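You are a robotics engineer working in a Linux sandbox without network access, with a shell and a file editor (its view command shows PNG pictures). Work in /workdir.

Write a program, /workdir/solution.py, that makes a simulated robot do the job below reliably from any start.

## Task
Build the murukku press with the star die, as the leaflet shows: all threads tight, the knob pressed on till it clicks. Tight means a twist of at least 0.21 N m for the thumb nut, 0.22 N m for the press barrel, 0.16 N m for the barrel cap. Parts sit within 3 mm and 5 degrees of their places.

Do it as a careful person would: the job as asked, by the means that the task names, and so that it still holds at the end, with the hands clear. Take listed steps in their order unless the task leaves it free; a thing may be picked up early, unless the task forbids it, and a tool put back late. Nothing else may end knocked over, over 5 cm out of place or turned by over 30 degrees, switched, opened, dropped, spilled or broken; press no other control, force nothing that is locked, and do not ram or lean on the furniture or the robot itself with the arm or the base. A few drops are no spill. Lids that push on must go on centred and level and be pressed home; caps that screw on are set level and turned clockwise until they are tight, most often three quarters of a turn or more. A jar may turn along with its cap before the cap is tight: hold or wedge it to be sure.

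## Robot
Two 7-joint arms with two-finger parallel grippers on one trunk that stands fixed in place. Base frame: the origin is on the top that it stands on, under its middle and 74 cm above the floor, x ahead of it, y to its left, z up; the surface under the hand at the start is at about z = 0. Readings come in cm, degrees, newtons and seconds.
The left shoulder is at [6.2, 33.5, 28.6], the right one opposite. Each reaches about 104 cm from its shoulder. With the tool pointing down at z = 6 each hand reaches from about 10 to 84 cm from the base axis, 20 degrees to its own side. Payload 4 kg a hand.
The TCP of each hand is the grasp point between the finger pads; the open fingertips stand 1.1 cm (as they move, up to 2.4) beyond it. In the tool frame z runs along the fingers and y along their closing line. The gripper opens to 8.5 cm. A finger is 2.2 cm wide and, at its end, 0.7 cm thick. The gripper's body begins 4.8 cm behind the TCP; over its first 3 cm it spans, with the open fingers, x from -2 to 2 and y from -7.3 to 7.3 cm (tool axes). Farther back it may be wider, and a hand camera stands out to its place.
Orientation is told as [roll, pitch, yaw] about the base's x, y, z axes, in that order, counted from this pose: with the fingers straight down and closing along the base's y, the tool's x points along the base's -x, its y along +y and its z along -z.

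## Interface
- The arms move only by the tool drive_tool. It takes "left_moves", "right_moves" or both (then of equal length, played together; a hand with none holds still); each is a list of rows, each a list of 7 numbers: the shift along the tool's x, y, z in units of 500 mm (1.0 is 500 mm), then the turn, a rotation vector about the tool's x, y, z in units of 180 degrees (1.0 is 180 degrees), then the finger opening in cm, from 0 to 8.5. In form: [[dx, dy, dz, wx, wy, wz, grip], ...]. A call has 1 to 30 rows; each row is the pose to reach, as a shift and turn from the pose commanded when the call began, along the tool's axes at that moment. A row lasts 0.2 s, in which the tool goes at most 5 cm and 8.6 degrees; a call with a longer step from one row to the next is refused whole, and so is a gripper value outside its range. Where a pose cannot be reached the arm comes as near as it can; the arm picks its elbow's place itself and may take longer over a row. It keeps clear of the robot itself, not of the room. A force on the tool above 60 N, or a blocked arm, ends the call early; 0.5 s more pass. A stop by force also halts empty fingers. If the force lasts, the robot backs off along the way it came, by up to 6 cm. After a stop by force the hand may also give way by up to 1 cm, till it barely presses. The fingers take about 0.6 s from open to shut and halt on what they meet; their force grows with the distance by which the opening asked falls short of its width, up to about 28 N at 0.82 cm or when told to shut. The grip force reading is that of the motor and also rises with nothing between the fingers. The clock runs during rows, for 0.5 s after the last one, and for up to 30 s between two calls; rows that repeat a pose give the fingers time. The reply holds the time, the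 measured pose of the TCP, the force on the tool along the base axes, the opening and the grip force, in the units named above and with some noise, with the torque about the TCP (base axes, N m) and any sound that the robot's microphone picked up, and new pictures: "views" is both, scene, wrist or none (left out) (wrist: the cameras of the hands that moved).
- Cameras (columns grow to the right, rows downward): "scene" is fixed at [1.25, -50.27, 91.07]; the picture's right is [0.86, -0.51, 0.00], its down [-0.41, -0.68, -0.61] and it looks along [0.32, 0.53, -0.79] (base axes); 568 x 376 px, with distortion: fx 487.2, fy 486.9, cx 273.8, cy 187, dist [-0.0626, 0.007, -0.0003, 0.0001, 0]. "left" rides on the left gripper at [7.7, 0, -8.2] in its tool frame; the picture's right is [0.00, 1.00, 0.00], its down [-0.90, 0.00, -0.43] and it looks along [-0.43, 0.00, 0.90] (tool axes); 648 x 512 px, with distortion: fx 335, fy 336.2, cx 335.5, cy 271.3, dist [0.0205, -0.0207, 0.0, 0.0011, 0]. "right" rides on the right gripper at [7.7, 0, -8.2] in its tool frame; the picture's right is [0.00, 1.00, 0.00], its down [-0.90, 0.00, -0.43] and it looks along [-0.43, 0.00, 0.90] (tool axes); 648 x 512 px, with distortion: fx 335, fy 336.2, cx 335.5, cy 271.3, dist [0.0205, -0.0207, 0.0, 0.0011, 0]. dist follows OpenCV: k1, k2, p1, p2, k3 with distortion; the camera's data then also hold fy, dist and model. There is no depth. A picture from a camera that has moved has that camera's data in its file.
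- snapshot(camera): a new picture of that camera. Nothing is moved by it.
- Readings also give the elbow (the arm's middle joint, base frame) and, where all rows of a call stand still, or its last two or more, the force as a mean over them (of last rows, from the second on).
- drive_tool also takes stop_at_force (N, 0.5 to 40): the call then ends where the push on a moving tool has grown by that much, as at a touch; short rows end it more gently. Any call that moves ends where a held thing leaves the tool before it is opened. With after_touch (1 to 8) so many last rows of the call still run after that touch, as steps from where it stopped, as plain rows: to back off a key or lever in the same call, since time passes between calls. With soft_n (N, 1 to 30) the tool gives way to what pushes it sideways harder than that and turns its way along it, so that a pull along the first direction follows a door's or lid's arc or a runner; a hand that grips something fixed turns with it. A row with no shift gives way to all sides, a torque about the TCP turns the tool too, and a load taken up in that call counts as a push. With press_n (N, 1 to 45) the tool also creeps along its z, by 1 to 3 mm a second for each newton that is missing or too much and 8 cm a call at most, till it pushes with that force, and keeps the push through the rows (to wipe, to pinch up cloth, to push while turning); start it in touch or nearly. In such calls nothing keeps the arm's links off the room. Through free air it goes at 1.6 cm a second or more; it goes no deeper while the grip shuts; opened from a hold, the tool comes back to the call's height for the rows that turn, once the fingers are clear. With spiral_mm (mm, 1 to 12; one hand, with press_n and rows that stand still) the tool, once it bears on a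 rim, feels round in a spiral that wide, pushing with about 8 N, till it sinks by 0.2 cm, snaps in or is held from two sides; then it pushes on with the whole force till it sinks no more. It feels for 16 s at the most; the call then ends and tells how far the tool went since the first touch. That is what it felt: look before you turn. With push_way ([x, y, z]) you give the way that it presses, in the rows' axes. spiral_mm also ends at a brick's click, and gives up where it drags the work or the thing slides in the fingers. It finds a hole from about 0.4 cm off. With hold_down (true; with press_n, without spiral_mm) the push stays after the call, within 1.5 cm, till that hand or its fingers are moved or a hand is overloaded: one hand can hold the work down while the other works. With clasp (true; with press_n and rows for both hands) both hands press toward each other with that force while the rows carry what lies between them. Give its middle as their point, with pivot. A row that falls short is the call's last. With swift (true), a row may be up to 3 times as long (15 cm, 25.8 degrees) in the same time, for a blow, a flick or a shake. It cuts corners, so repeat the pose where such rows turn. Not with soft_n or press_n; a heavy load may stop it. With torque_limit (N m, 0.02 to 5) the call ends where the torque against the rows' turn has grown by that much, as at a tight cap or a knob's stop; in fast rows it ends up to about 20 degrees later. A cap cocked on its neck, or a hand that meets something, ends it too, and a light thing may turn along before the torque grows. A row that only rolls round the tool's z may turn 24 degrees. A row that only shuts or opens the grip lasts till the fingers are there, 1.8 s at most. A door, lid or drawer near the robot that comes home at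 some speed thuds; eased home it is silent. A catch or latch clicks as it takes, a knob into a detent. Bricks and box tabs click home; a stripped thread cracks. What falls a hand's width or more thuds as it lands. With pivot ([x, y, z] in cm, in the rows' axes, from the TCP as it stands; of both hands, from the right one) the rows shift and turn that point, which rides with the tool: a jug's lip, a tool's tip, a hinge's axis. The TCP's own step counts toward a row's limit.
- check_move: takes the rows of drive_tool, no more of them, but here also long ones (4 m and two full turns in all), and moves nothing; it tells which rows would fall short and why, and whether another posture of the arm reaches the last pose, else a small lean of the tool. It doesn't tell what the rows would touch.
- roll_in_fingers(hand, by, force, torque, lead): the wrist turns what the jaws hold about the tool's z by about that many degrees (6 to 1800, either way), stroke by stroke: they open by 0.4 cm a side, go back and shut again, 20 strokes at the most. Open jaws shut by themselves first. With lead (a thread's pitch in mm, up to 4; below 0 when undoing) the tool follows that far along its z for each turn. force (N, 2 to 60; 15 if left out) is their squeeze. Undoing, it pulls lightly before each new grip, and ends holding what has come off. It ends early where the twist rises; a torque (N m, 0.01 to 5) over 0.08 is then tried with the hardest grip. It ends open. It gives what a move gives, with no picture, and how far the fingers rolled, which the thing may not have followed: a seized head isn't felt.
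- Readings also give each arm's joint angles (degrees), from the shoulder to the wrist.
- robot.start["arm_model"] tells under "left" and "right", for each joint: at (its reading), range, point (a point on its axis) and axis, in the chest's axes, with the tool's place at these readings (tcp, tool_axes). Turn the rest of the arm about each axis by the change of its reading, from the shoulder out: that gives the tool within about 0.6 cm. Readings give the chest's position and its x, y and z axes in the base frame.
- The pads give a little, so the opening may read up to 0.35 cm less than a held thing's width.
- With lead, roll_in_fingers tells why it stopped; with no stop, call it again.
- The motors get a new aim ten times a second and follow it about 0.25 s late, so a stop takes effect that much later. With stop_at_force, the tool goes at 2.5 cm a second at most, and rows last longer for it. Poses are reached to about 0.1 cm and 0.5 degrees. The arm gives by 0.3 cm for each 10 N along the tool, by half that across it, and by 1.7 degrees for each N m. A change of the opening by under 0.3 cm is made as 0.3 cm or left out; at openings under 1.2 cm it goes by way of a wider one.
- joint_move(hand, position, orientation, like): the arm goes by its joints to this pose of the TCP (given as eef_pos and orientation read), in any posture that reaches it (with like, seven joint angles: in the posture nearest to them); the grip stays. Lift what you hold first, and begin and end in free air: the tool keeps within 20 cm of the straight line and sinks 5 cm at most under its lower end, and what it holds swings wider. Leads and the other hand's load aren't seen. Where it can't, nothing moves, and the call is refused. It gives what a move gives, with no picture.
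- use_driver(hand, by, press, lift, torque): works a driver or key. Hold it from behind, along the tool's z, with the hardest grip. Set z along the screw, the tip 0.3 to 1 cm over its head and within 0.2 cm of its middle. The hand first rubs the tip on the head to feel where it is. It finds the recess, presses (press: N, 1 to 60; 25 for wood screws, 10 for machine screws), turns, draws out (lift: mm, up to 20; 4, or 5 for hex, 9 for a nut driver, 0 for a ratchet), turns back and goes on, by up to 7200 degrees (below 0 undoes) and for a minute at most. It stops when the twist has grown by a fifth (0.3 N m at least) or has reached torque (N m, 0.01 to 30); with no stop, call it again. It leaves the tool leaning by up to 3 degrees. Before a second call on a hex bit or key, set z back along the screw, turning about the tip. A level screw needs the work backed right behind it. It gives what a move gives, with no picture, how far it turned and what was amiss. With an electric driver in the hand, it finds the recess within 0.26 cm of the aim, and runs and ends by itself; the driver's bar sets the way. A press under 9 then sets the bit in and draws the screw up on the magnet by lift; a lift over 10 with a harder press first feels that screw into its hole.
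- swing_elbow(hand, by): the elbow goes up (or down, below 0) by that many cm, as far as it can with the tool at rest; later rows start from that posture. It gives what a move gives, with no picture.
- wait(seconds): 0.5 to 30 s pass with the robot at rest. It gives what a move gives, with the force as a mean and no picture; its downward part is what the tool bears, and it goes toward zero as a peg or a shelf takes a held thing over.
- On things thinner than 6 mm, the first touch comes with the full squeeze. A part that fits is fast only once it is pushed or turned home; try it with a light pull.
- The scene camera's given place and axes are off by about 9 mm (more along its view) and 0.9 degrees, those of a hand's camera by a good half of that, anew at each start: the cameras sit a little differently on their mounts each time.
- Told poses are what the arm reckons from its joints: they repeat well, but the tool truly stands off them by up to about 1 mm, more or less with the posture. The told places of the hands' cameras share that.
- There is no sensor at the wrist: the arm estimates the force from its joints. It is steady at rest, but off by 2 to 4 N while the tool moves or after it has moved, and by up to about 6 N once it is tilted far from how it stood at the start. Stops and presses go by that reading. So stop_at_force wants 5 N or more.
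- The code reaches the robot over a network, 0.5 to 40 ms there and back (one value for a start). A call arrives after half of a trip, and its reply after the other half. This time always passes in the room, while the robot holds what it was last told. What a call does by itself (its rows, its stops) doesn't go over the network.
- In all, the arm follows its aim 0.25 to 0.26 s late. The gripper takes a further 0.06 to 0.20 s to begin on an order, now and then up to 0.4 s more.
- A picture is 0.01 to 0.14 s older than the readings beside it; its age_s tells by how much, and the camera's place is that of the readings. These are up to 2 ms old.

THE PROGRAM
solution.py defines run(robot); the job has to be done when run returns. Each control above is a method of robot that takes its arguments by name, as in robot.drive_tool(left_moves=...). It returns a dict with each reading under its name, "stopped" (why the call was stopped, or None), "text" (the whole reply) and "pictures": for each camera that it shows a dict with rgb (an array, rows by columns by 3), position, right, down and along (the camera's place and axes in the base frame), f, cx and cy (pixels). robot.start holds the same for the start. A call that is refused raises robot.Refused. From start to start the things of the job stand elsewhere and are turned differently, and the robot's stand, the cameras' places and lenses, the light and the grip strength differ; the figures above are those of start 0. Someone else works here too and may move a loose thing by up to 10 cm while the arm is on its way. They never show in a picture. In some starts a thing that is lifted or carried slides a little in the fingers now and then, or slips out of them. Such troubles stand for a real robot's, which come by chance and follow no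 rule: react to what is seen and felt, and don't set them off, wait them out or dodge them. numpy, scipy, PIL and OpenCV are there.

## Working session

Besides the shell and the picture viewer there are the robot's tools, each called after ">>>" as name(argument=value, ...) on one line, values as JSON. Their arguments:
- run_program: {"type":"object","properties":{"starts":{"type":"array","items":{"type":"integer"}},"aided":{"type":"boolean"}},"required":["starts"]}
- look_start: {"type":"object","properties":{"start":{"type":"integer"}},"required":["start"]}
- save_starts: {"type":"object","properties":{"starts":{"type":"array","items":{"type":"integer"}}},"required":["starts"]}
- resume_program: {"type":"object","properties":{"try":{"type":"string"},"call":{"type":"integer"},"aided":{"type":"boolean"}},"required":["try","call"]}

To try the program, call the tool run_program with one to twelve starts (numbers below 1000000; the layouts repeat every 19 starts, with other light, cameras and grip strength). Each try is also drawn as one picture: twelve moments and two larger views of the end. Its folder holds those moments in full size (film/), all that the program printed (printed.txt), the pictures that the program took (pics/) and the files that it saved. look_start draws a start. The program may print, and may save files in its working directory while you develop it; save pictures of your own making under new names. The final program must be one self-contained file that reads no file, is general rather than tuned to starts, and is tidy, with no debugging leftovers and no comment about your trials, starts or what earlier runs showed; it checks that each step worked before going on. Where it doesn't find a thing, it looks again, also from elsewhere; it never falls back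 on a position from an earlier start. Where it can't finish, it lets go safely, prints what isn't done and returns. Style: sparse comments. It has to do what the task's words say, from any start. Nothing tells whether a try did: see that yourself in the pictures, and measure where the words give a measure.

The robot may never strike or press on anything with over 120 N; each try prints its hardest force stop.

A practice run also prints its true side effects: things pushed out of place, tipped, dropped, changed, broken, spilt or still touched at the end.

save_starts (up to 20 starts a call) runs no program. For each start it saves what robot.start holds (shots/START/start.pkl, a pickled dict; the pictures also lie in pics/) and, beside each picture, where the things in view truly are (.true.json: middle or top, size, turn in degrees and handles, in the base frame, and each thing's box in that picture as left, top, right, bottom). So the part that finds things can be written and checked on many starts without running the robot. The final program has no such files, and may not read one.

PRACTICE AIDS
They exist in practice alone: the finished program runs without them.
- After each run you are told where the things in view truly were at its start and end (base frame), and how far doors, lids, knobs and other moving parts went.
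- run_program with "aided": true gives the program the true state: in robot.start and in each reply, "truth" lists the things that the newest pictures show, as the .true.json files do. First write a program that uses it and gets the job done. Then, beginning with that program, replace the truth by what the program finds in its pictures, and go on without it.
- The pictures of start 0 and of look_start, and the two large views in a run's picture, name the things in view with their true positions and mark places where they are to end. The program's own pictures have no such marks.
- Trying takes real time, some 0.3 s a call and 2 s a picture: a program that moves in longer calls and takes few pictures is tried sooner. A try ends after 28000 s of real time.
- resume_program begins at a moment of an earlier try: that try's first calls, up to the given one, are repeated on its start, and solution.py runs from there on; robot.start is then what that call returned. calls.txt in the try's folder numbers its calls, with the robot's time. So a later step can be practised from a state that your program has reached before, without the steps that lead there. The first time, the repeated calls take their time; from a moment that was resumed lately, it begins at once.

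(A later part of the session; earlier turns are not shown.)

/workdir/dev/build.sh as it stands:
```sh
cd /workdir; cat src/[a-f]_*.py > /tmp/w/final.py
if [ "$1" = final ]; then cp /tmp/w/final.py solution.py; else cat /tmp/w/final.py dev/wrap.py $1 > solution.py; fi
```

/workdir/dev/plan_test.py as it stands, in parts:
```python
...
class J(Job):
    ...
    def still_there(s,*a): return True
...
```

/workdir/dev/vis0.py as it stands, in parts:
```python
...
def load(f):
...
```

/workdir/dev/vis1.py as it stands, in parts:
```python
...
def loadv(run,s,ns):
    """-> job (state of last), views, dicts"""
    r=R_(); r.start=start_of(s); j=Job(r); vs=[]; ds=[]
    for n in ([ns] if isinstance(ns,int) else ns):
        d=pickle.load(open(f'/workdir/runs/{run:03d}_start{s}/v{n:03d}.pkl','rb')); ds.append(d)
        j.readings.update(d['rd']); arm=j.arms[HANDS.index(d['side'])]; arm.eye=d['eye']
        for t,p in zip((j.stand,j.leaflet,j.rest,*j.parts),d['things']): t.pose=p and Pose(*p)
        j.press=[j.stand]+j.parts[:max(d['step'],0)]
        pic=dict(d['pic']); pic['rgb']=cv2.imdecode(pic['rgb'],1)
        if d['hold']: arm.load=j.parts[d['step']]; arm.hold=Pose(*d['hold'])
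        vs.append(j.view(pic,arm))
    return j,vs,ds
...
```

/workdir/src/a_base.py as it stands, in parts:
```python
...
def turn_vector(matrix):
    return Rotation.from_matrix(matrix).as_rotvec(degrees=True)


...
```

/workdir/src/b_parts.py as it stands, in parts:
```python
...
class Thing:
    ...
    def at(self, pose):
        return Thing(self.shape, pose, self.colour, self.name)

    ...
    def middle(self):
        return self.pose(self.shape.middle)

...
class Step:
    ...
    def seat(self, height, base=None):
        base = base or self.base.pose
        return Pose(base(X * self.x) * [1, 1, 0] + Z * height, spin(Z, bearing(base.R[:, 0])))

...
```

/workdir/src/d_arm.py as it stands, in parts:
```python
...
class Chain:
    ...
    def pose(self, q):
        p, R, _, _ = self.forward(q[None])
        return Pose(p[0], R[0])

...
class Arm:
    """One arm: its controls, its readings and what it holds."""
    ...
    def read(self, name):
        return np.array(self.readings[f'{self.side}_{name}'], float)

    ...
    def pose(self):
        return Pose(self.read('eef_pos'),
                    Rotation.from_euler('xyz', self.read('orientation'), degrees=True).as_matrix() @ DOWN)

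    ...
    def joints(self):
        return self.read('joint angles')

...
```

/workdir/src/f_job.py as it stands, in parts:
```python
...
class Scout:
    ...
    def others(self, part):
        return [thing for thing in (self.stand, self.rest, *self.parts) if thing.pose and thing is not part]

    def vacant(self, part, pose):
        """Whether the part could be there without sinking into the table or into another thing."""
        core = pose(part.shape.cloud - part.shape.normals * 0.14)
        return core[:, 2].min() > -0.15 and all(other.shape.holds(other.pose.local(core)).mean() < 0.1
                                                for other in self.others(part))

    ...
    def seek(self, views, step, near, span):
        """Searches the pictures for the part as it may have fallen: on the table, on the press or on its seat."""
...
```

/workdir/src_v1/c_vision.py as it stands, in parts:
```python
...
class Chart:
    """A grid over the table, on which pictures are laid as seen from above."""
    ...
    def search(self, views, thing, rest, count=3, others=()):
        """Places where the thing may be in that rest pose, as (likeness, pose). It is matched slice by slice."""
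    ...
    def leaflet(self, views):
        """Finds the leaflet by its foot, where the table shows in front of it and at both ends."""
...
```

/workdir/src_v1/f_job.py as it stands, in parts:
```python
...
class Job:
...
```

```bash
sed -i 's/^import itertools/import contextlib\nimport itertools/; /^import re$/d; /^from scipy.optimize/d' src/a_base.py
cat > dev/plan_test.py <<'E'
import sys,glob,json,time; sys.path.insert(0,'/workdir/dev'); from mock import Mock
exec(''.join(open(f).read() for f in sorted(glob.glob('/workdir/src/[a-f]_*.py'))))
from multiprocessing import Pool
G=globals(); np.set_printoptions(precision=1,suppress=True,linewidth=200)
ST={1:(29,20),2:(39,20),8:(29,-10),9:(29,20),10:(34,-15),15:(35,-4),16:(24,10),17:(24,5),18:(35,-4),7:(39,-10)}
NAMES={'press yoke':'yoke','thumb nut':'thumb nut','star die':'star die','press barrel':'barrel','plunger':'plunger','barrel cap':'cap','plunger knob':'knob'}
def truth(n):
    d={}
    for f in glob.glob(f'/workdir/shots/{n}/pics/*.true.json'):
        for t in json.load(open(f))['things']: d[t['name'],round(t['centre'][0]),round(t['centre'][1])]=t
    return list(d.values())
class M2(Mock):
    def drive_tool(s,**k):
        o=Mock.drive_tool(s,**k); h='left' if k.get('left_moves') else 'right'
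        if s.gap[h]==0: s.gap[h]=s.width; o=s.reply()
        return o
    def roll_in_fingers(s,hand,**k): s.t+=20; return s.reply('torque asked',**{'fingers rolled':10})
class V: tool=None
class J(Job):
    def look(s,arm): v=V(); v.arm=arm; v.tool=arm.pose; s.robot.t+=.5; return v
    def screen(s,v): pass
    def find_stand(s,v): s.stand.pose=Pose([*ST.get(s.n,(39,-10)),0],spin(Z,0 if s.n in(15,18) else 90)); return True
    def find_leaflet(s,v):
        t=[t for t in truth(s.n) if 'leaf' in t['name']][0]; R=spin(Z,t['yaw']+90); foot=Pose(np.array(t['centre'])*[1,1,0]-R[:,0]*9.6,R)
        s.leaflet.pose=foot@Pose(Z*.2,spin(Y,-61)); back=foot@Pose(X*LEAFLET_DEPTH,spin(Y,-100)); s.back=b=spin(Z,-90 if s.n in(15,18) else 0)
        s.room.things+=[Thing(LEAFLET,back+back.R[:,0]*-3.4),Thing(WALL,Pose(s.stand.pose.p+b[:,0]*41,b))]; return True
    def find_parts(s,v):
        rng=np.random.default_rng(s.seed)
        for t in truth(s.n):
            P=Pose(np.array(t['centre'])*[1,1,0]+rng.normal(0,[.15,.15,0]),spin(Z,t['yaw']))
            if t['name'] in NAMES:
                p=[p for p in s.parts if p.name==NAMES[t['name']] and not p.pose][0]
                p.pose=(P if p.name in('yoke','barrel') else Pose(P.p))@p.rests[0]
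            if t['name']=='die rest': s.rest.pose=P
        if s.rest.pose.local(s.die.pose.p)[0]>0: s.rest.pose=s.rest.pose@Pose(R=spin(Z,180))
        s.rng=rng
    def mount(s,step):
        p=step.part
        if s.seed>=100 and not s.setbacks:  # fallen anywhere between its place and the stand
            for _ in range(99):
                at=(p.middle+(s.stand.pose.p-p.middle)*s.rng.random()+s.rng.normal(0,5,3))*[1,1,0]
                pose=Pose(at,spin(Z,s.rng.uniform(0,360)))@p.rests[s.rng.integers(p is s.die,len(p.rests))]
                if s.room.clearance(np.c_[pose(p.shape.cloud),p.shape.cloud[:,0]*0][None],[p])[0]>0 and all(apart(at,a.column.pose.p)>9 for a in s.arms): p.pose=pose; break
        s.at=p.middle,p.pose.tilt
        Job.mount(s,step)
    def map_table(s,v):
        L=Pose(s.stand.pose.p,s.back).local(s.chart.points); x,y=L[...,0],L[...,1]
        bad=(x<-40)|(x>41)|(abs(y)>65)|(np.hypot(x-16,y-50)<12)|((abs(x-16)<15)&(abs(y+50)<10))
        s.room.things.append(Clutter(s.chart,bad)); s.elbow_room=s.chart.gaps(bad)
    def still_there(s,*a): return True
    def check_hold(s,*a): return 1
    def why(s,arm,a,b):
        q=np.linspace(a,b,30); balls=arm.balls(q); o={}
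        for k,t in enumerate(s.room.things):
            if t.pose:
                d=t.distance(balls[...,:3],balls[...,3]).min(-1)
                if d.min()<2.5: o[t.name or k]=d[[0,d.argmin(),-1]].round(1).tolist(),int(d.argmin())
        print('   why',arm.side,a,b,arm.chain.pose(a).p,arm.chain.pose(b).p,o,s.room.arm_clearance(arm,q)[::3],'other',s.room.other(arm).pose.p)
    def travel(s,arm,q,goal=None):
        try: Job.travel(s,arm,q,goal)
        except Trouble: s.why(arm,arm.joints,q); raise SystemError
    def put_down(s,arm,t):
        p=arm.load; Job.put_down(s,arm,t); s.notes.append(f'->{p.middle[:2].round()}')
        if len(s.notes)>30: raise SystemError
    def hand_over(s,arm):
        t0=time.time(); a=Job.hand_over(s,arm); s.notes.append(f'H{(a.pose@a.hold).p.round()}{time.time()-t0:.0f}s'); return a
    def free_hands(s): raise SystemError(s.at)
    def pick(s,arm,part,grasp,op):
        s.robot.width=part.width; tool=part.pose@grasp
        if part.pose.tilt>45 or angle(tool.axis,-Z)>5: s.notes.append(f"{part.name[-4:]}{part.pose.tilt:.0f}:{arm.side[0]}{angle(tool.axis,-Z):.0f}/c{s.room.hand_clearance(tool,[op],[part]):.1f}"+(f"/j3={arm.joints[2]:.0f}" if abs(arm.joints[2])>15 else ''))
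        return Job.pick(s,arm,part,grasp,op)
fit=lambda views,thing,*a,**k: thing.pose
likeness=lambda *a: 1
def one(a):
    n=a%100; t0=time.time(); r=M2(G,n); j=J(r); j.n=n; j.seed=a; j.notes=[]
    try: j.build()
    except (Trouble,SystemError) as e: print(a,'FAILED',e)
    print(a,round(r.t),r.n,f'{time.time()-t0:.0f}s',*j.notes,flush=True)
if __name__=='__main__':
    with Pool(2) as P: P.map(one,list(eval(sys.argv[1])),1)
E
export OMP_NUM_THREADS=1 OPENBLAS_NUM_THREADS=1; time python3 dev/plan_test.py "0,7,1,18"
```

```text
0 491 187 15s rrel90:l0/c2.0 H[57. 12.  9.]1s
7 501 191 19s rrel90:l15/c1.4 H[44. 15.  6.]2s
1 516 208 18s yoke0:r20/c4.4 ->[58. -7.] rrel90:l0/c1.8 H[44.  3.  6.]2s
18 511 190 16s rrel90:l0/c1.1 H[23. 26.  9.]1s
real	0m35.071s
user	1m7.641s
sys	0m0.198s
```

```bash
cd /workdir; cat > dev/wrap.py <<'E'


# dev logging
import pickle, time, sys, builtins
np.set_printoptions(precision=2, suppress=True, linewidth=400, legacy='1.25')
_T0 = time.time(); _log = open('log.txt', 'w'); _n = [0]; _job = [None]
def L(*a): builtins.print(*a, file=_log, flush=True)
def print(*a): builtins.print(*a); L('PRINT', *a)
def _ps(P): return f'{P.p} {turn_vector(P.R).round()}' if P else 'None'
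_call = Arm.call
def call(self, control, **k):
    o = _call(self, control, **k); h = self.side
    if control != 'wait':
        opt = {a: b for a, b in k.items() if a not in ('left_moves', 'right_moves', 'hand', 'like', 'orientation', 'position')}
        L(f"  t{o['t']} r{time.time()-_T0:.0f} {h[0]} {control[:5]} {opt or ''}", self.read('eef_pos'), self.read('orientation'), 'F', self.read('force'), 'g', self.gap, self.joints.round().astype(int), o['stopped'] or '',
          {a: b for a, b in o.items() if not a.startswith(('left', 'right', 'chest', 'stopped')) and a not in ('t', 'text', 'pictures', 'truth') and b} or '')
    return o
Arm.call = call
class _Spy:
    def __init__(s, r): s.r = r; s.truth = None
    def __getattr__(s, k): return getattr(s.r, k)
    def snapshot(s, **k):
        o = s.r.snapshot(**k); s.truth = o.get('truth'); return o
_look = Job.look
def look(self, arm):
    v = _look(self, arm); _n[0] += 1; who = sys._getframe(1).f_code.co_name; step = getattr(self, 'step', None)
    pic = dict(v.picture); pic['rgb'] = cv2.imencode('.png', pic['rgb'])[1]
    pickle.dump(dict(pic=pic, side=arm.side, rd={k: x for k, x in self.readings.items() if k not in ('pictures', 'text', 'truth')}, truth=self.robot.truth, eye=arm.eye, who=who,
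                     step=self.parts.index(step.part) if step else -1, hold=arm.load and (arm.hold.p, arm.hold.R), press=[self.parts.index(p) for p in self.press[1:]], eyes=[a.eye for a in self.arms],
                     things=[t.pose and (t.pose.p, t.pose.R) for t in (self.stand, self.leaflet, self.rest, *self.parts)]), open(f'v{_n[0]:03d}.pkl', 'wb'))
    L(f'look {_n[0]} {who}', [(t['centre'], t['tilt']) for t in self.robot.truth or [] if step and step.part.name[-3:] in t['name'][-4:] and 'noodle' not in t['name']])
    return v
Job.look = look
def _trace(name, after):
    f = getattr(Job, name)
    def g(self, *a):
        r = f(self, *a); L(name, *after(self, r, *a)); return r
    setattr(Job, name, g)
_trace('survey', lambda s, r: (_ps(s.stand.pose), [(p.name, p.pose and p.middle[:2].tolist()) for p in s.parts if not p.pose], _ps(s.rest.pose), _ps(s.leaflet.pose)))
_trace('still_there', lambda s, r, v, p, *a: (r, p.pose and p.middle, p.pose and round(p.pose.tilt), p.pose and round(likeness([v], p, s.others(p)), 2)))
_trace('seek', lambda s, r, v, st, *a: (r, st.part.pose and st.part.middle, st.part.pose and round(st.part.pose.tilt), st.part.pose and round(likeness(v, st.part, s.others(st.part)), 2)))
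_trace('lower', lambda s, r, arm, st: ('base moved', r.p - st.base.pose.p, 'bottom', (arm.pose @ arm.hold).p, 'seat', st.seat(st.stop, r).p))
_trace('press_home', lambda s, r, arm: (r,))
_like = likeness
def likeness(views, thing, others=()):
    r = _like(views, thing, others)
    if sys._getframe(1).f_code.co_name == 'confirm': L('confirm', thing.name, thing.pose.p, round(thing.pose.tilt, 1), round(r, 2))
    return r
_ch = Job.check_hold
def check_hold(self, arm, view):
    a = arm.hold; r = _ch(self, arm, view); b = arm.hold; m = Z * arm.load.pinch
    L('hold', arm.load.name, b(m) - a(m), turn_vector(b.R @ a.R.T).round(1), round(r, 2)); return r
Job.check_hold = check_hold
_mount = Job.mount
def mount(self, step):
    self.step = step; L('=====', step.part.name); _job[0] = self
    if time.time() - _T0 > LIMIT: raise SystemExit('dev time limit')
    _mount(self, step)
Job.mount = mount
LIMIT = 7000
_run = run
def run(robot):
    try: _run(_Spy(robot))
    except SystemExit as e: print(e)
E
cat > dev/nonuts.py <<'E'
LIMIT = 2700
_survey2 = Job.survey
def survey(self):
    _survey2(self); self.steps[1:3] = []
Job.survey = survey
E
sed -i "s/j.press=\[j.stand\]+j.parts\[:max(d\['step'\],0)\]/j.press=[j.stand]+[j.parts[k] for k in d.get('press',range(d['step']))]/" dev/vis1.py
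export OMP_NUM_THREADS=1 OPENBLAS_NUM_THREADS=1; time python3 dev/plan_test.py "[2,3,4,5,6,8,9,10,11,12,13,14,15,16,17]"; bash dev/build.sh dev/nonuts.py
cat > /tmp/w/t10.py <<'E'
exec(open('/workdir/dev/vis1.py').read())
j,vs,ds=loadv(10,3,13); t0=time.time(); print(j.still_there(vs[0],j.parts[0],.8),j.parts[0].middle,time.time()-t0)
j,vs,ds=loadv(10,15,25); t0=time.time(); print(j.still_there(vs[0],j.parts[4],.8),j.parts[4].middle,time.time()-t0)
for s,ns,k in ((3,[17,18],0),(12,[28,29],4),(18,[36,37],4),(9,[25,26],2),(0,[73,74],4)):
    j,vs,ds=loadv(10,s,ns); t0=time.time(); p=j.parts[k]; print(j.seek(vs,j.steps[k],vs[0].tool.p,25),p.pose and (p.middle,p.pose.tilt,likeness(vs,p)),time.time()-t0)
E
python3 /tmp/w/t10.py
```

```text
2 491 186 15s rrel90:l0/c2.6 H[51.  2.  6.]1s
3 485 188 15s rrel90:r0/c2.5 H[44.  9.  6.]1s
4 495 187 16s rrel90:r0/c4.6 H[51. 10.  6.]1s
5 479 186 15s rrel90:r0/c3.7 H[ 53. -27.   6.]1s
6 478 186 16s rrel90:l0/c3.5 H[ 51. -22.   6.]0s
8 545 209 17s rrel90:l0/c4.0 H[ 44. -21.   6.]1s knob0:r20/c3.8 ->[ 40. -34.]
10 501 188 15s rrel90:l0/c4.1 H[ 53. -21.   6.]1s
9 565 222 21s yoke0:l40/c3.2 ->[19. 65.]  nut0:l20/c1.5 ->[31. 53.] rrel90:l0/c2.6 H[44.  3.  6.]2s
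11 511 191 15s rrel90:r0/c2.4 H[ 53. -27.   6.]1s
12 489 186 16s rrel90:l0/c4.0 H[ 53. -21.   6.]1s
13 503 189 15s rrel90:r0/c2.6 H[44.  9.  6.]1s
14 476 186 15s rrel90:l0/c3.2 H[ 53. -21.   6.]1s
15 511 208 21s rrel90:r15/c0.9 H[44. 21.  6.]1s cap0:l20/c4.4 ->[ 34. -16.]
16 500 189 17s rrel90:l15/c1.1 H[ 33. -10.   6.]2s
17 499 201 19s  nut0:r20/c4.1 ->[37. 14.] rrel90:r0/c2.5 H[ 28. -26.   6.]1s
True [23.76 12.9   1.04] 0.11753630638122559
False [13.65 -5.79  2.38] 0.4688444137573242
True (array([31.26,  4.45,  1.05]), np.float64(0.000520624140996944), np.float64(0.850509725374036)) 7.8178746700286865
True (array([ 51.34, -24.87,   3.96]), np.float64(0.7203246650364586), np.float64(0.6823586790117047)) 3.220585584640503
False None 3.635554790496826
True (array([28.44, 36.8 ,  0.8 ]), np.float64(0.00013157258547136612), np.float64(0.8595679012345679)) 2.7869904041290283
True (array([ 51.17, -12.97,   3.75]), np.float64(0.00022219612920853558), np.float64(0.6500379190692542)) 4.108910799026489
real	2m14.317s
user	4m8.670s
sys	0m0.280s
```

```bash
cd /workdir; cat > /tmp/w/t11.py <<'E'
exec(open('/workdir/dev/vis1.py').read())
j,vs,ds=loadv(10,18,[36,37]); p=j.parts[4]; print(vs[0].tool.p)
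for sc,pose in Chart([2,-12],(25,25)).search(vs,p,p.rests[0],3,j.others(p)): print(sc,p.at(pose).middle,j.vacant(p,pose))
E
python3 /tmp/w/t11.py
```

```text
[35.05 -4.05 30.03]
0.8256727021710698 [  2.3  -11.72   2.41] True
0.4234790852255542 [ -0.04 -10.08   2.41] True
0.3127512887282532 [  4.37 -12.53   2.41] True
```

```bash
cd /workdir; bash dev/build.sh dev/nonuts.py; python3 -c "import ast;ast.parse(open('solution.py').read())"; tail -7 solution.py
```

```text
    try: _run(_Spy(robot))
    except SystemExit as e: print(e)
LIMIT = 2700
_survey2 = Job.survey
def survey(self):
    _survey2(self); self.steps[1:3] = []
Job.survey = survey
```

>>> run_program(starts=[0,3,7,8,15,16,18,23], aided=true)

```text
start 0: the program ran to its end; ended at 85 s after 32 calls; force stops 0; side effects: none; picture: runs/011_start0/film.png
truly, at the start (base frame, cm): press yoke middle [30.5, 21.7, 1.1], turned -46.0 degrees; star die middle [53.9, 9.8, 2.9], turned -90.0 degrees; plunger middle [58.6, -43.1, 6.1], turned 67.0 degrees; thumb nut middle [43.5, 16.9, 0.8], turned 69.0 degrees; thumb nut middle [50.5, -2.3, 0.8], turned 18.0 degrees; press barrel middle [53.4, -14.7, 2.4], turned -88.0 degrees; barrel cap middle [29.7, -15.1, 1.1], turned 81.0 degrees; plunger knob middle [41.5, -38.1, 2.0], turned 154.0 degrees; press leaflet middle [68.4, -10.9, 13.3], turned -91.0 degrees; noodle die middle [53.9, 17.8, 2.9], turned -90.0 degrees; die rest middle [53.9, 13.8, 1.3], turned -90.0 degrees; murukku tray middle [55.0, -60.0, 1.1], turned -2.0 degrees
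truly, at the end (base frame, cm): press yoke middle [30.5, 21.7, 1.1], turned -46.0 degrees; star die middle [53.9, 9.8, 2.9], turned -90.0 degrees; plunger middle [58.6, -43.1, 6.1], turned 67.0 degrees; thumb nut middle [43.5, 16.9, 0.8], turned 69.0 degrees; thumb nut middle [50.5, -2.3, 0.8], turned 18.0 degrees; press barrel middle [53.4, -14.7, 2.4], turned -88.0 degrees; barrel cap middle [29.7, -15.1, 1.1], turned 81.0 degrees; plunger knob middle [41.5, -38.1, 2.0], turned 154.0 degrees
Stopped: it found no way there; nothing moved. Not fitted: yoke, thumb nut, thumb nut, star die, barrel, plunger, cap, knob.

start 3: the program ran to its end; ended at 336 s after 204 calls; force stops 0; side effects: none; picture: runs/011_start3/film.png
truly, at the start (base frame, cm): press yoke middle [23.8, 12.9, 1.1], turned -177.0 degrees; star die middle [53.6, 7.9, 2.9], turned -79.0 degrees; plunger middle [49.8, -8.9, 6.1], turned -117.0 degrees; thumb nut middle [52.7, -2.3, 0.8], turned 142.0 degrees; thumb nut middle [39.4, 15.9, 0.8], turned 85.0 degrees; press barrel middle [41.0, -27.6, 2.4], turned 28.0 degrees; barrel cap middle [24.2, -6.6, 1.1], turned -76.0 degrees; plunger knob middle [47.2, -38.9, 2.0], turned 59.0 degrees; noodle die middle [52.1, 15.7, 2.9], turned -79.0 degrees; die rest middle [52.8, 11.8, 1.3], turned -79.0 degrees; press leaflet middle [68.5, -16.8, 13.3], turned -90.0 degrees
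truly, at the end (base frame, cm): press yoke middle [39.0, -10.0, 7.3], turned 90.0 degrees; star die middle [39.0, -10.0, 7.4], turned -79.0 degrees; plunger middle [49.8, -8.9, 6.1], turned -117.0 degrees; thumb nut middle [52.7, -2.3, 0.8], turned 142.0 degrees; thumb nut middle [39.4, 15.9, 0.8], turned 85.0 degrees; press barrel middle [40.7, -32.1, 2.4], turned -62.0 degrees; barrel cap middle [24.2, -6.6, 1.1], turned -76.0 degrees; plunger knob middle [47.2, -38.9, 2.0], turned 59.0 degrees
barrel: it found no way there; nothing moved
barrel: it found no way there; nothing moved
barrel: it found no way there; nothing moved
barrel: it found no way there; nothing moved
barrel: it found no way there; nothing moved
barrel: it found no way there; nothing moved
Stopped: the barrel could not be fitted. Not fitted: thumb nut, thumb nut, barrel, plunger, cap, knob.

start 7: the program ran to its end; ended at 691 s after 253 calls; force stops 0; side effects: none; picture: runs/011_start7/film.png
truly, at the start (base frame, cm): press yoke middle [30.2, 21.2, 1.1], turned -94.0 degrees; star die middle [64.4, 8.1, 2.9], turned -68.0 degrees; plunger middle [35.4, -32.1, 6.1], turned -21.0 degrees; thumb nut middle [30.9, -1.4, 0.8], turned -13.0 degrees; thumb nut middle [47.3, 20.7, 0.8], turned 54.0 degrees; press barrel middle [31.0, -15.1, 2.4], turned -102.0 degrees; barrel cap middle [41.7, 6.8, 1.1], turned 59.0 degrees; plunger knob middle [33.4, -24.1, 2.0], turned -121.0 degrees; press leaflet middle [59.9, -20.9, 13.3], turned -86.0 degrees; noodle die middle [61.4, 15.5, 2.9], turned -68.0 degrees; dough basin middle [55.0, 40.0, 4.1], turned -90.0 degrees; die rest middle [62.9, 11.8, 1.3], turned -68.0 degrees
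truly, at the end (base frame, cm): press yoke middle [39.0, -10.0, 7.3], turned -90.0 degrees; star die middle [39.0, -10.1, 7.4], turned -67.0 degrees; plunger middle [39.0, -10.0, 13.7], turned 18.0 degrees; thumb nut middle [30.9, -1.4, 0.8], turned -13.0 degrees; thumb nut middle [47.3, 20.7, 0.8], turned 54.0 degrees; press barrel middle [39.0, -10.0, 11.4], turned 172.0 degrees; barrel cap middle [39.0, -10.0, 15.2], turned 33.0 degrees; plunger knob middle [39.0, -10.0, 20.4], turned -146.0 degrees
plunger: stopped (right hand): the held thing left the tool; the commanded pose is now the measured one
The press is built.

start 8: the program ran to its end; ended at 367 s after 204 calls; force stops 0; side effects: none; picture: runs/011_start8/film.png
truly, at the start (base frame, cm): press yoke middle [19.4, 12.7, 1.1], turned 50.0 degrees; star die middle [43.3, 5.0, 2.9], turned -77.0 degrees; plunger middle [34.0, -34.5, 6.1], turned 149.0 degrees; thumb nut middle [16.0, -10.8, 0.8], turned 24.0 degrees; thumb nut middle [37.6, 21.7, 0.8], turned -92.0 degrees; press barrel middle [20.4, -23.7, 2.4], turned -124.0 degrees; barrel cap middle [42.2, -24.5, 1.1], turned -142.0 degrees; plunger knob middle [24.5, -41.3, 2.0], turned -33.0 degrees; noodle die middle [41.5, 12.8, 2.9], turned -77.0 degrees; die rest middle [42.4, 8.9, 1.3], turned -77.0 degrees; press leaflet middle [59.4, -8.2, 13.3], turned -89.0 degrees; murukku tray middle [45.0, -60.0, 1.1], turned -2.0 degrees; dough basin middle [45.0, 40.0, 4.1], turned -90.0 degrees
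truly, at the end (base frame, cm): press yoke middle [29.0, -10.0, 7.3], turned 90.0 degrees; star die middle [29.0, -10.0, 7.4], turned -108.0 degrees; plunger middle [34.0, -34.5, 6.1], turned 149.0 degrees; thumb nut middle [16.0, -10.8, 0.8], turned 24.0 degrees; press barrel middle [25.2, -24.8, 2.4], turned -34.0 degrees; barrel cap middle [42.2, -24.5, 1.1], turned -142.0 degrees; plunger knob middle [24.5, -41.3, 2.0], turned -33.0 degrees
barrel: it found no way there; nothing moved
barrel: it found no way there; nothing moved
barrel: it found no way there; nothing moved
barrel: it found no way there; nothing moved
barrel: it found no way there; nothing moved
barrel: it found no way there; nothing moved
Stopped: the barrel could not be fitted. Not fitted: thumb nut, thumb nut, barrel, plunger, cap, knob.

start 15: the program ran to its end; ended at 352 s after 216 calls; force stops 0; side effects: none; picture: runs/011_start15/film.png
truly, at the start (base frame, cm): press yoke middle [40.6, 12.6, 1.1], turned 161.0 degrees; star die middle [59.2, -14.5, 2.9], turned 178.0 degrees; plunger middle [16.2, 20.2, 6.1], turned -75.0 degrees; thumb nut middle [35.2, -14.5, 0.8], turned 86.0 degrees; thumb nut middle [54.2, 13.5, 0.8], turned 163.0 degrees; press barrel middle [22.3, 0.2, 2.4], turned 73.0 degrees; barrel cap middle [9.2, -22.4, 1.1], turned 16.0 degrees; plunger knob middle [25.0, -16.7, 2.0], turned 164.0 degrees; press leaflet middle [35.4, -35.0, 13.3], turned -180.0 degrees; die rest middle [63.2, -14.6, 1.3], turned 178.0 degrees; noodle die middle [67.2, -14.8, 2.9], turned 178.0 degrees
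truly, at the end (base frame, cm): press yoke middle [35.1, -4.0, 7.3], turned -180.0 degrees; star die middle [35.0, -4.0, 7.4], turned 176.0 degrees; plunger middle [16.2, 20.2, 6.1], turned -75.0 degrees; thumb nut middle [35.2, -14.5, 0.8], turned 86.0 degrees; thumb nut middle [54.2, 13.5, 0.8], turned 163.0 degrees; press barrel middle [31.4, 10.8, 2.4], turned -17.0 degrees; barrel cap middle [9.2, -22.4, 1.1], turned 16.0 degrees; plunger knob middle [25.0, -16.7, 2.0], turned 164.0 degrees; press leaflet middle [35.4, -35.0, 13.3], turned -180.0 degrees
barrel: it found no way there; nothing moved
barrel: it found no way there; nothing moved
barrel: it found no way there; nothing moved
barrel: it found no way there; nothing moved
barrel: it found no way there; nothing moved
barrel: it found no way there; nothing moved
Stopped: the barrel could not be fitted. Not fitted: thumb nut, thumb nut, barrel, plunger, cap, knob.

start 16: the program ran to its end; ended at 1379 s after 591 calls; force stops 0; side effects: none; picture: runs/011_start16/film.png
truly, at the start (base frame, cm): press yoke middle [4.8, 13.6, 1.1], turned 141.0 degrees; star die middle [38.5, 30.0, 2.9], turned -90.0 degrees; plunger middle [23.0, -14.3, 6.1], turned -135.0 degrees; thumb nut middle [38.3, 11.3, 0.8], turned -44.0 degrees; thumb nut middle [20.2, 27.5, 0.8], turned 45.0 degrees; press barrel middle [12.7, -2.1, 2.4], turned -167.0 degrees; barrel cap middle [34.9, -6.9, 1.1], turned -64.0 degrees; plunger knob middle [44.6, -18.8, 2.0], turned 131.0 degrees; noodle die middle [38.5, 38.0, 2.9], turned -90.0 degrees; die rest middle [38.5, 34.0, 1.3], turned -90.0 degrees; press leaflet middle [54.1, 11.7, 13.3], turned -90.0 degrees; dough basin middle [40.0, 60.0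, 4.1], turned -90.0 degrees
truly, at the end (base frame, cm): press yoke middle [24.0, 10.0, 7.3], turned 91.0 degrees; star die middle [24.0, 10.0, 7.4], turned -153.0 degrees; plunger middle [23.0, -14.3, 6.1], turned -135.0 degrees; thumb nut middle [38.3, 11.3, 0.8], turned -44.0 degrees; thumb nut middle [20.2, 27.5, 0.8], turned 45.0 degrees; press barrel middle [24.0, 10.0, 11.4], turned 174.0 degrees; barrel cap middle [34.9, -6.9, 1.1], turned -64.0 degrees; plunger knob middle [44.6, -18.8, 2.0], turned 131.0 degrees; press leaflet middle [54.1, 11.7, 13.3], turned -90.0 degrees; die rest middle [38.5, 34.0, 1.3], turned -90.0 degrees; noodle die middle [38.5, 38.0, 2.9], turned -90.0 degrees
barrel: it could not be taken
barrel: it could not be taken
barrel: it could not be taken
barrel: it could not be taken
dev time limit

start 18: the program ran to its end; ended at 680 s after 264 calls; force stops 0; side effects: none; picture: runs/011_start18/film.png
truly, at the start (base frame, cm): press yoke middle [63.1, -3.1, 1.1], turned -176.0 degrees; star die middle [59.7, -16.1, 2.9], turned -174.0 degrees; plunger middle [24.4, -15.3, 6.1], turned -108.0 degrees; thumb nut middle [19.6, 6.1, 0.8], turned 50.0 degrees; thumb nut middle [47.1, 18.1, 0.8], turned 84.0 degrees; press barrel middle [2.1, -11.7, 2.4], turned 116.0 degrees; barrel cap middle [38.8, -18.4, 1.1], turned 26.0 degrees; plunger knob middle [13.5, -17.2, 2.0], turned -70.0 degrees; press leaflet middle [34.6, -35.0, 13.3], turned 180.0 degrees; die rest middle [63.7, -15.7, 1.3], turned -174.0 degrees; noodle die middle [67.7, -15.3, 2.9], turned -174.0 degrees; dough basin middle [85.0, -20.0, 4.1], turned 180.0 degrees
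truly, at the end (base frame, cm): press yoke middle [35.2, -3.5, 2.7], turned -111.0 degrees; plunger middle [24.4, -15.3, 6.1], turned -108.0 degrees; thumb nut middle [19.6, 6.1, 0.8], turned 50.0 degrees; thumb nut middle [47.1, 18.1, 0.8], turned 84.0 degrees; press barrel middle [35.2, -3.5, 6.8], turned -119.0 degrees; barrel cap middle [38.8, -18.4, 1.1], turned 26.0 degrees; plunger knob middle [13.5, -17.2, 2.0], turned -70.0 degrees; press leaflet middle [34.6, -35.0, 13.3], turned 180.0 degrees
barrel: it found no way there; nothing moved
barrel: it found no way there; nothing moved
barrel: it is not seen in its place
barrel: it fell off
barrel: it is not to be seen
barrel: it is not to be seen
Stopped: the barrel could not be fitted. Not fitted: thumb nut, thumb nut, barrel, plunger, cap, knob.

start 23: the program ran to its end; ended at 671 s after 254 calls; force stops 0; side effects: none; picture: runs/011_start23/film.png
truly, at the start (base frame, cm): press yoke middle [32.9, 17.0, 1.1], turned -103.0 degrees; star die middle [61.4, 9.1, 2.9], turned -83.0 degrees; plunger middle [49.6, -16.7, 6.1], turned -148.0 degrees; thumb nut middle [37.6, 3.6, 0.8], turned 29.0 degrees; thumb nut middle [45.6, 13.7, 0.8], turned 46.0 degrees; press barrel middle [51.1, -35.3, 2.4], turned 120.0 degrees; barrel cap middle [25.6, 0.6, 1.1], turned -31.0 degrees; plunger knob middle [22.3, -11.8, 2.0], turned 82.0 degrees; noodle die middle [60.4, 17.0, 2.9], turned -83.0 degrees; press leaflet middle [69.0, -17.6, 13.3], turned -89.0 degrees; die rest middle [60.9, 13.1, 1.3], turned -83.0 degrees; dough basin middle [55.0, 40.0, 4.1], turned -90.0 degrees
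truly, at the end (base frame, cm): press yoke middle [39.0, -10.0, 7.3], turned -90.0 degrees; plunger middle [39.0, -10.0, 13.7], turned -144.0 degrees; thumb nut middle [37.6, 3.6, 0.8], turned 29.0 degrees; thumb nut middle [45.6, 13.7, 0.8], turned 46.0 degrees; press barrel middle [39.0, -10.0, 11.4], turned -131.0 degrees; barrel cap middle [39.0, -10.0, 15.2], turned 54.0 degrees; plunger knob middle [39.0, -10.0, 20.4], turned -124.0 degrees
knob: stopped (left hand): the held thing left the tool; the commanded pose is now the measured one
knob: it does not sit right in the fingers
The press is built.
```

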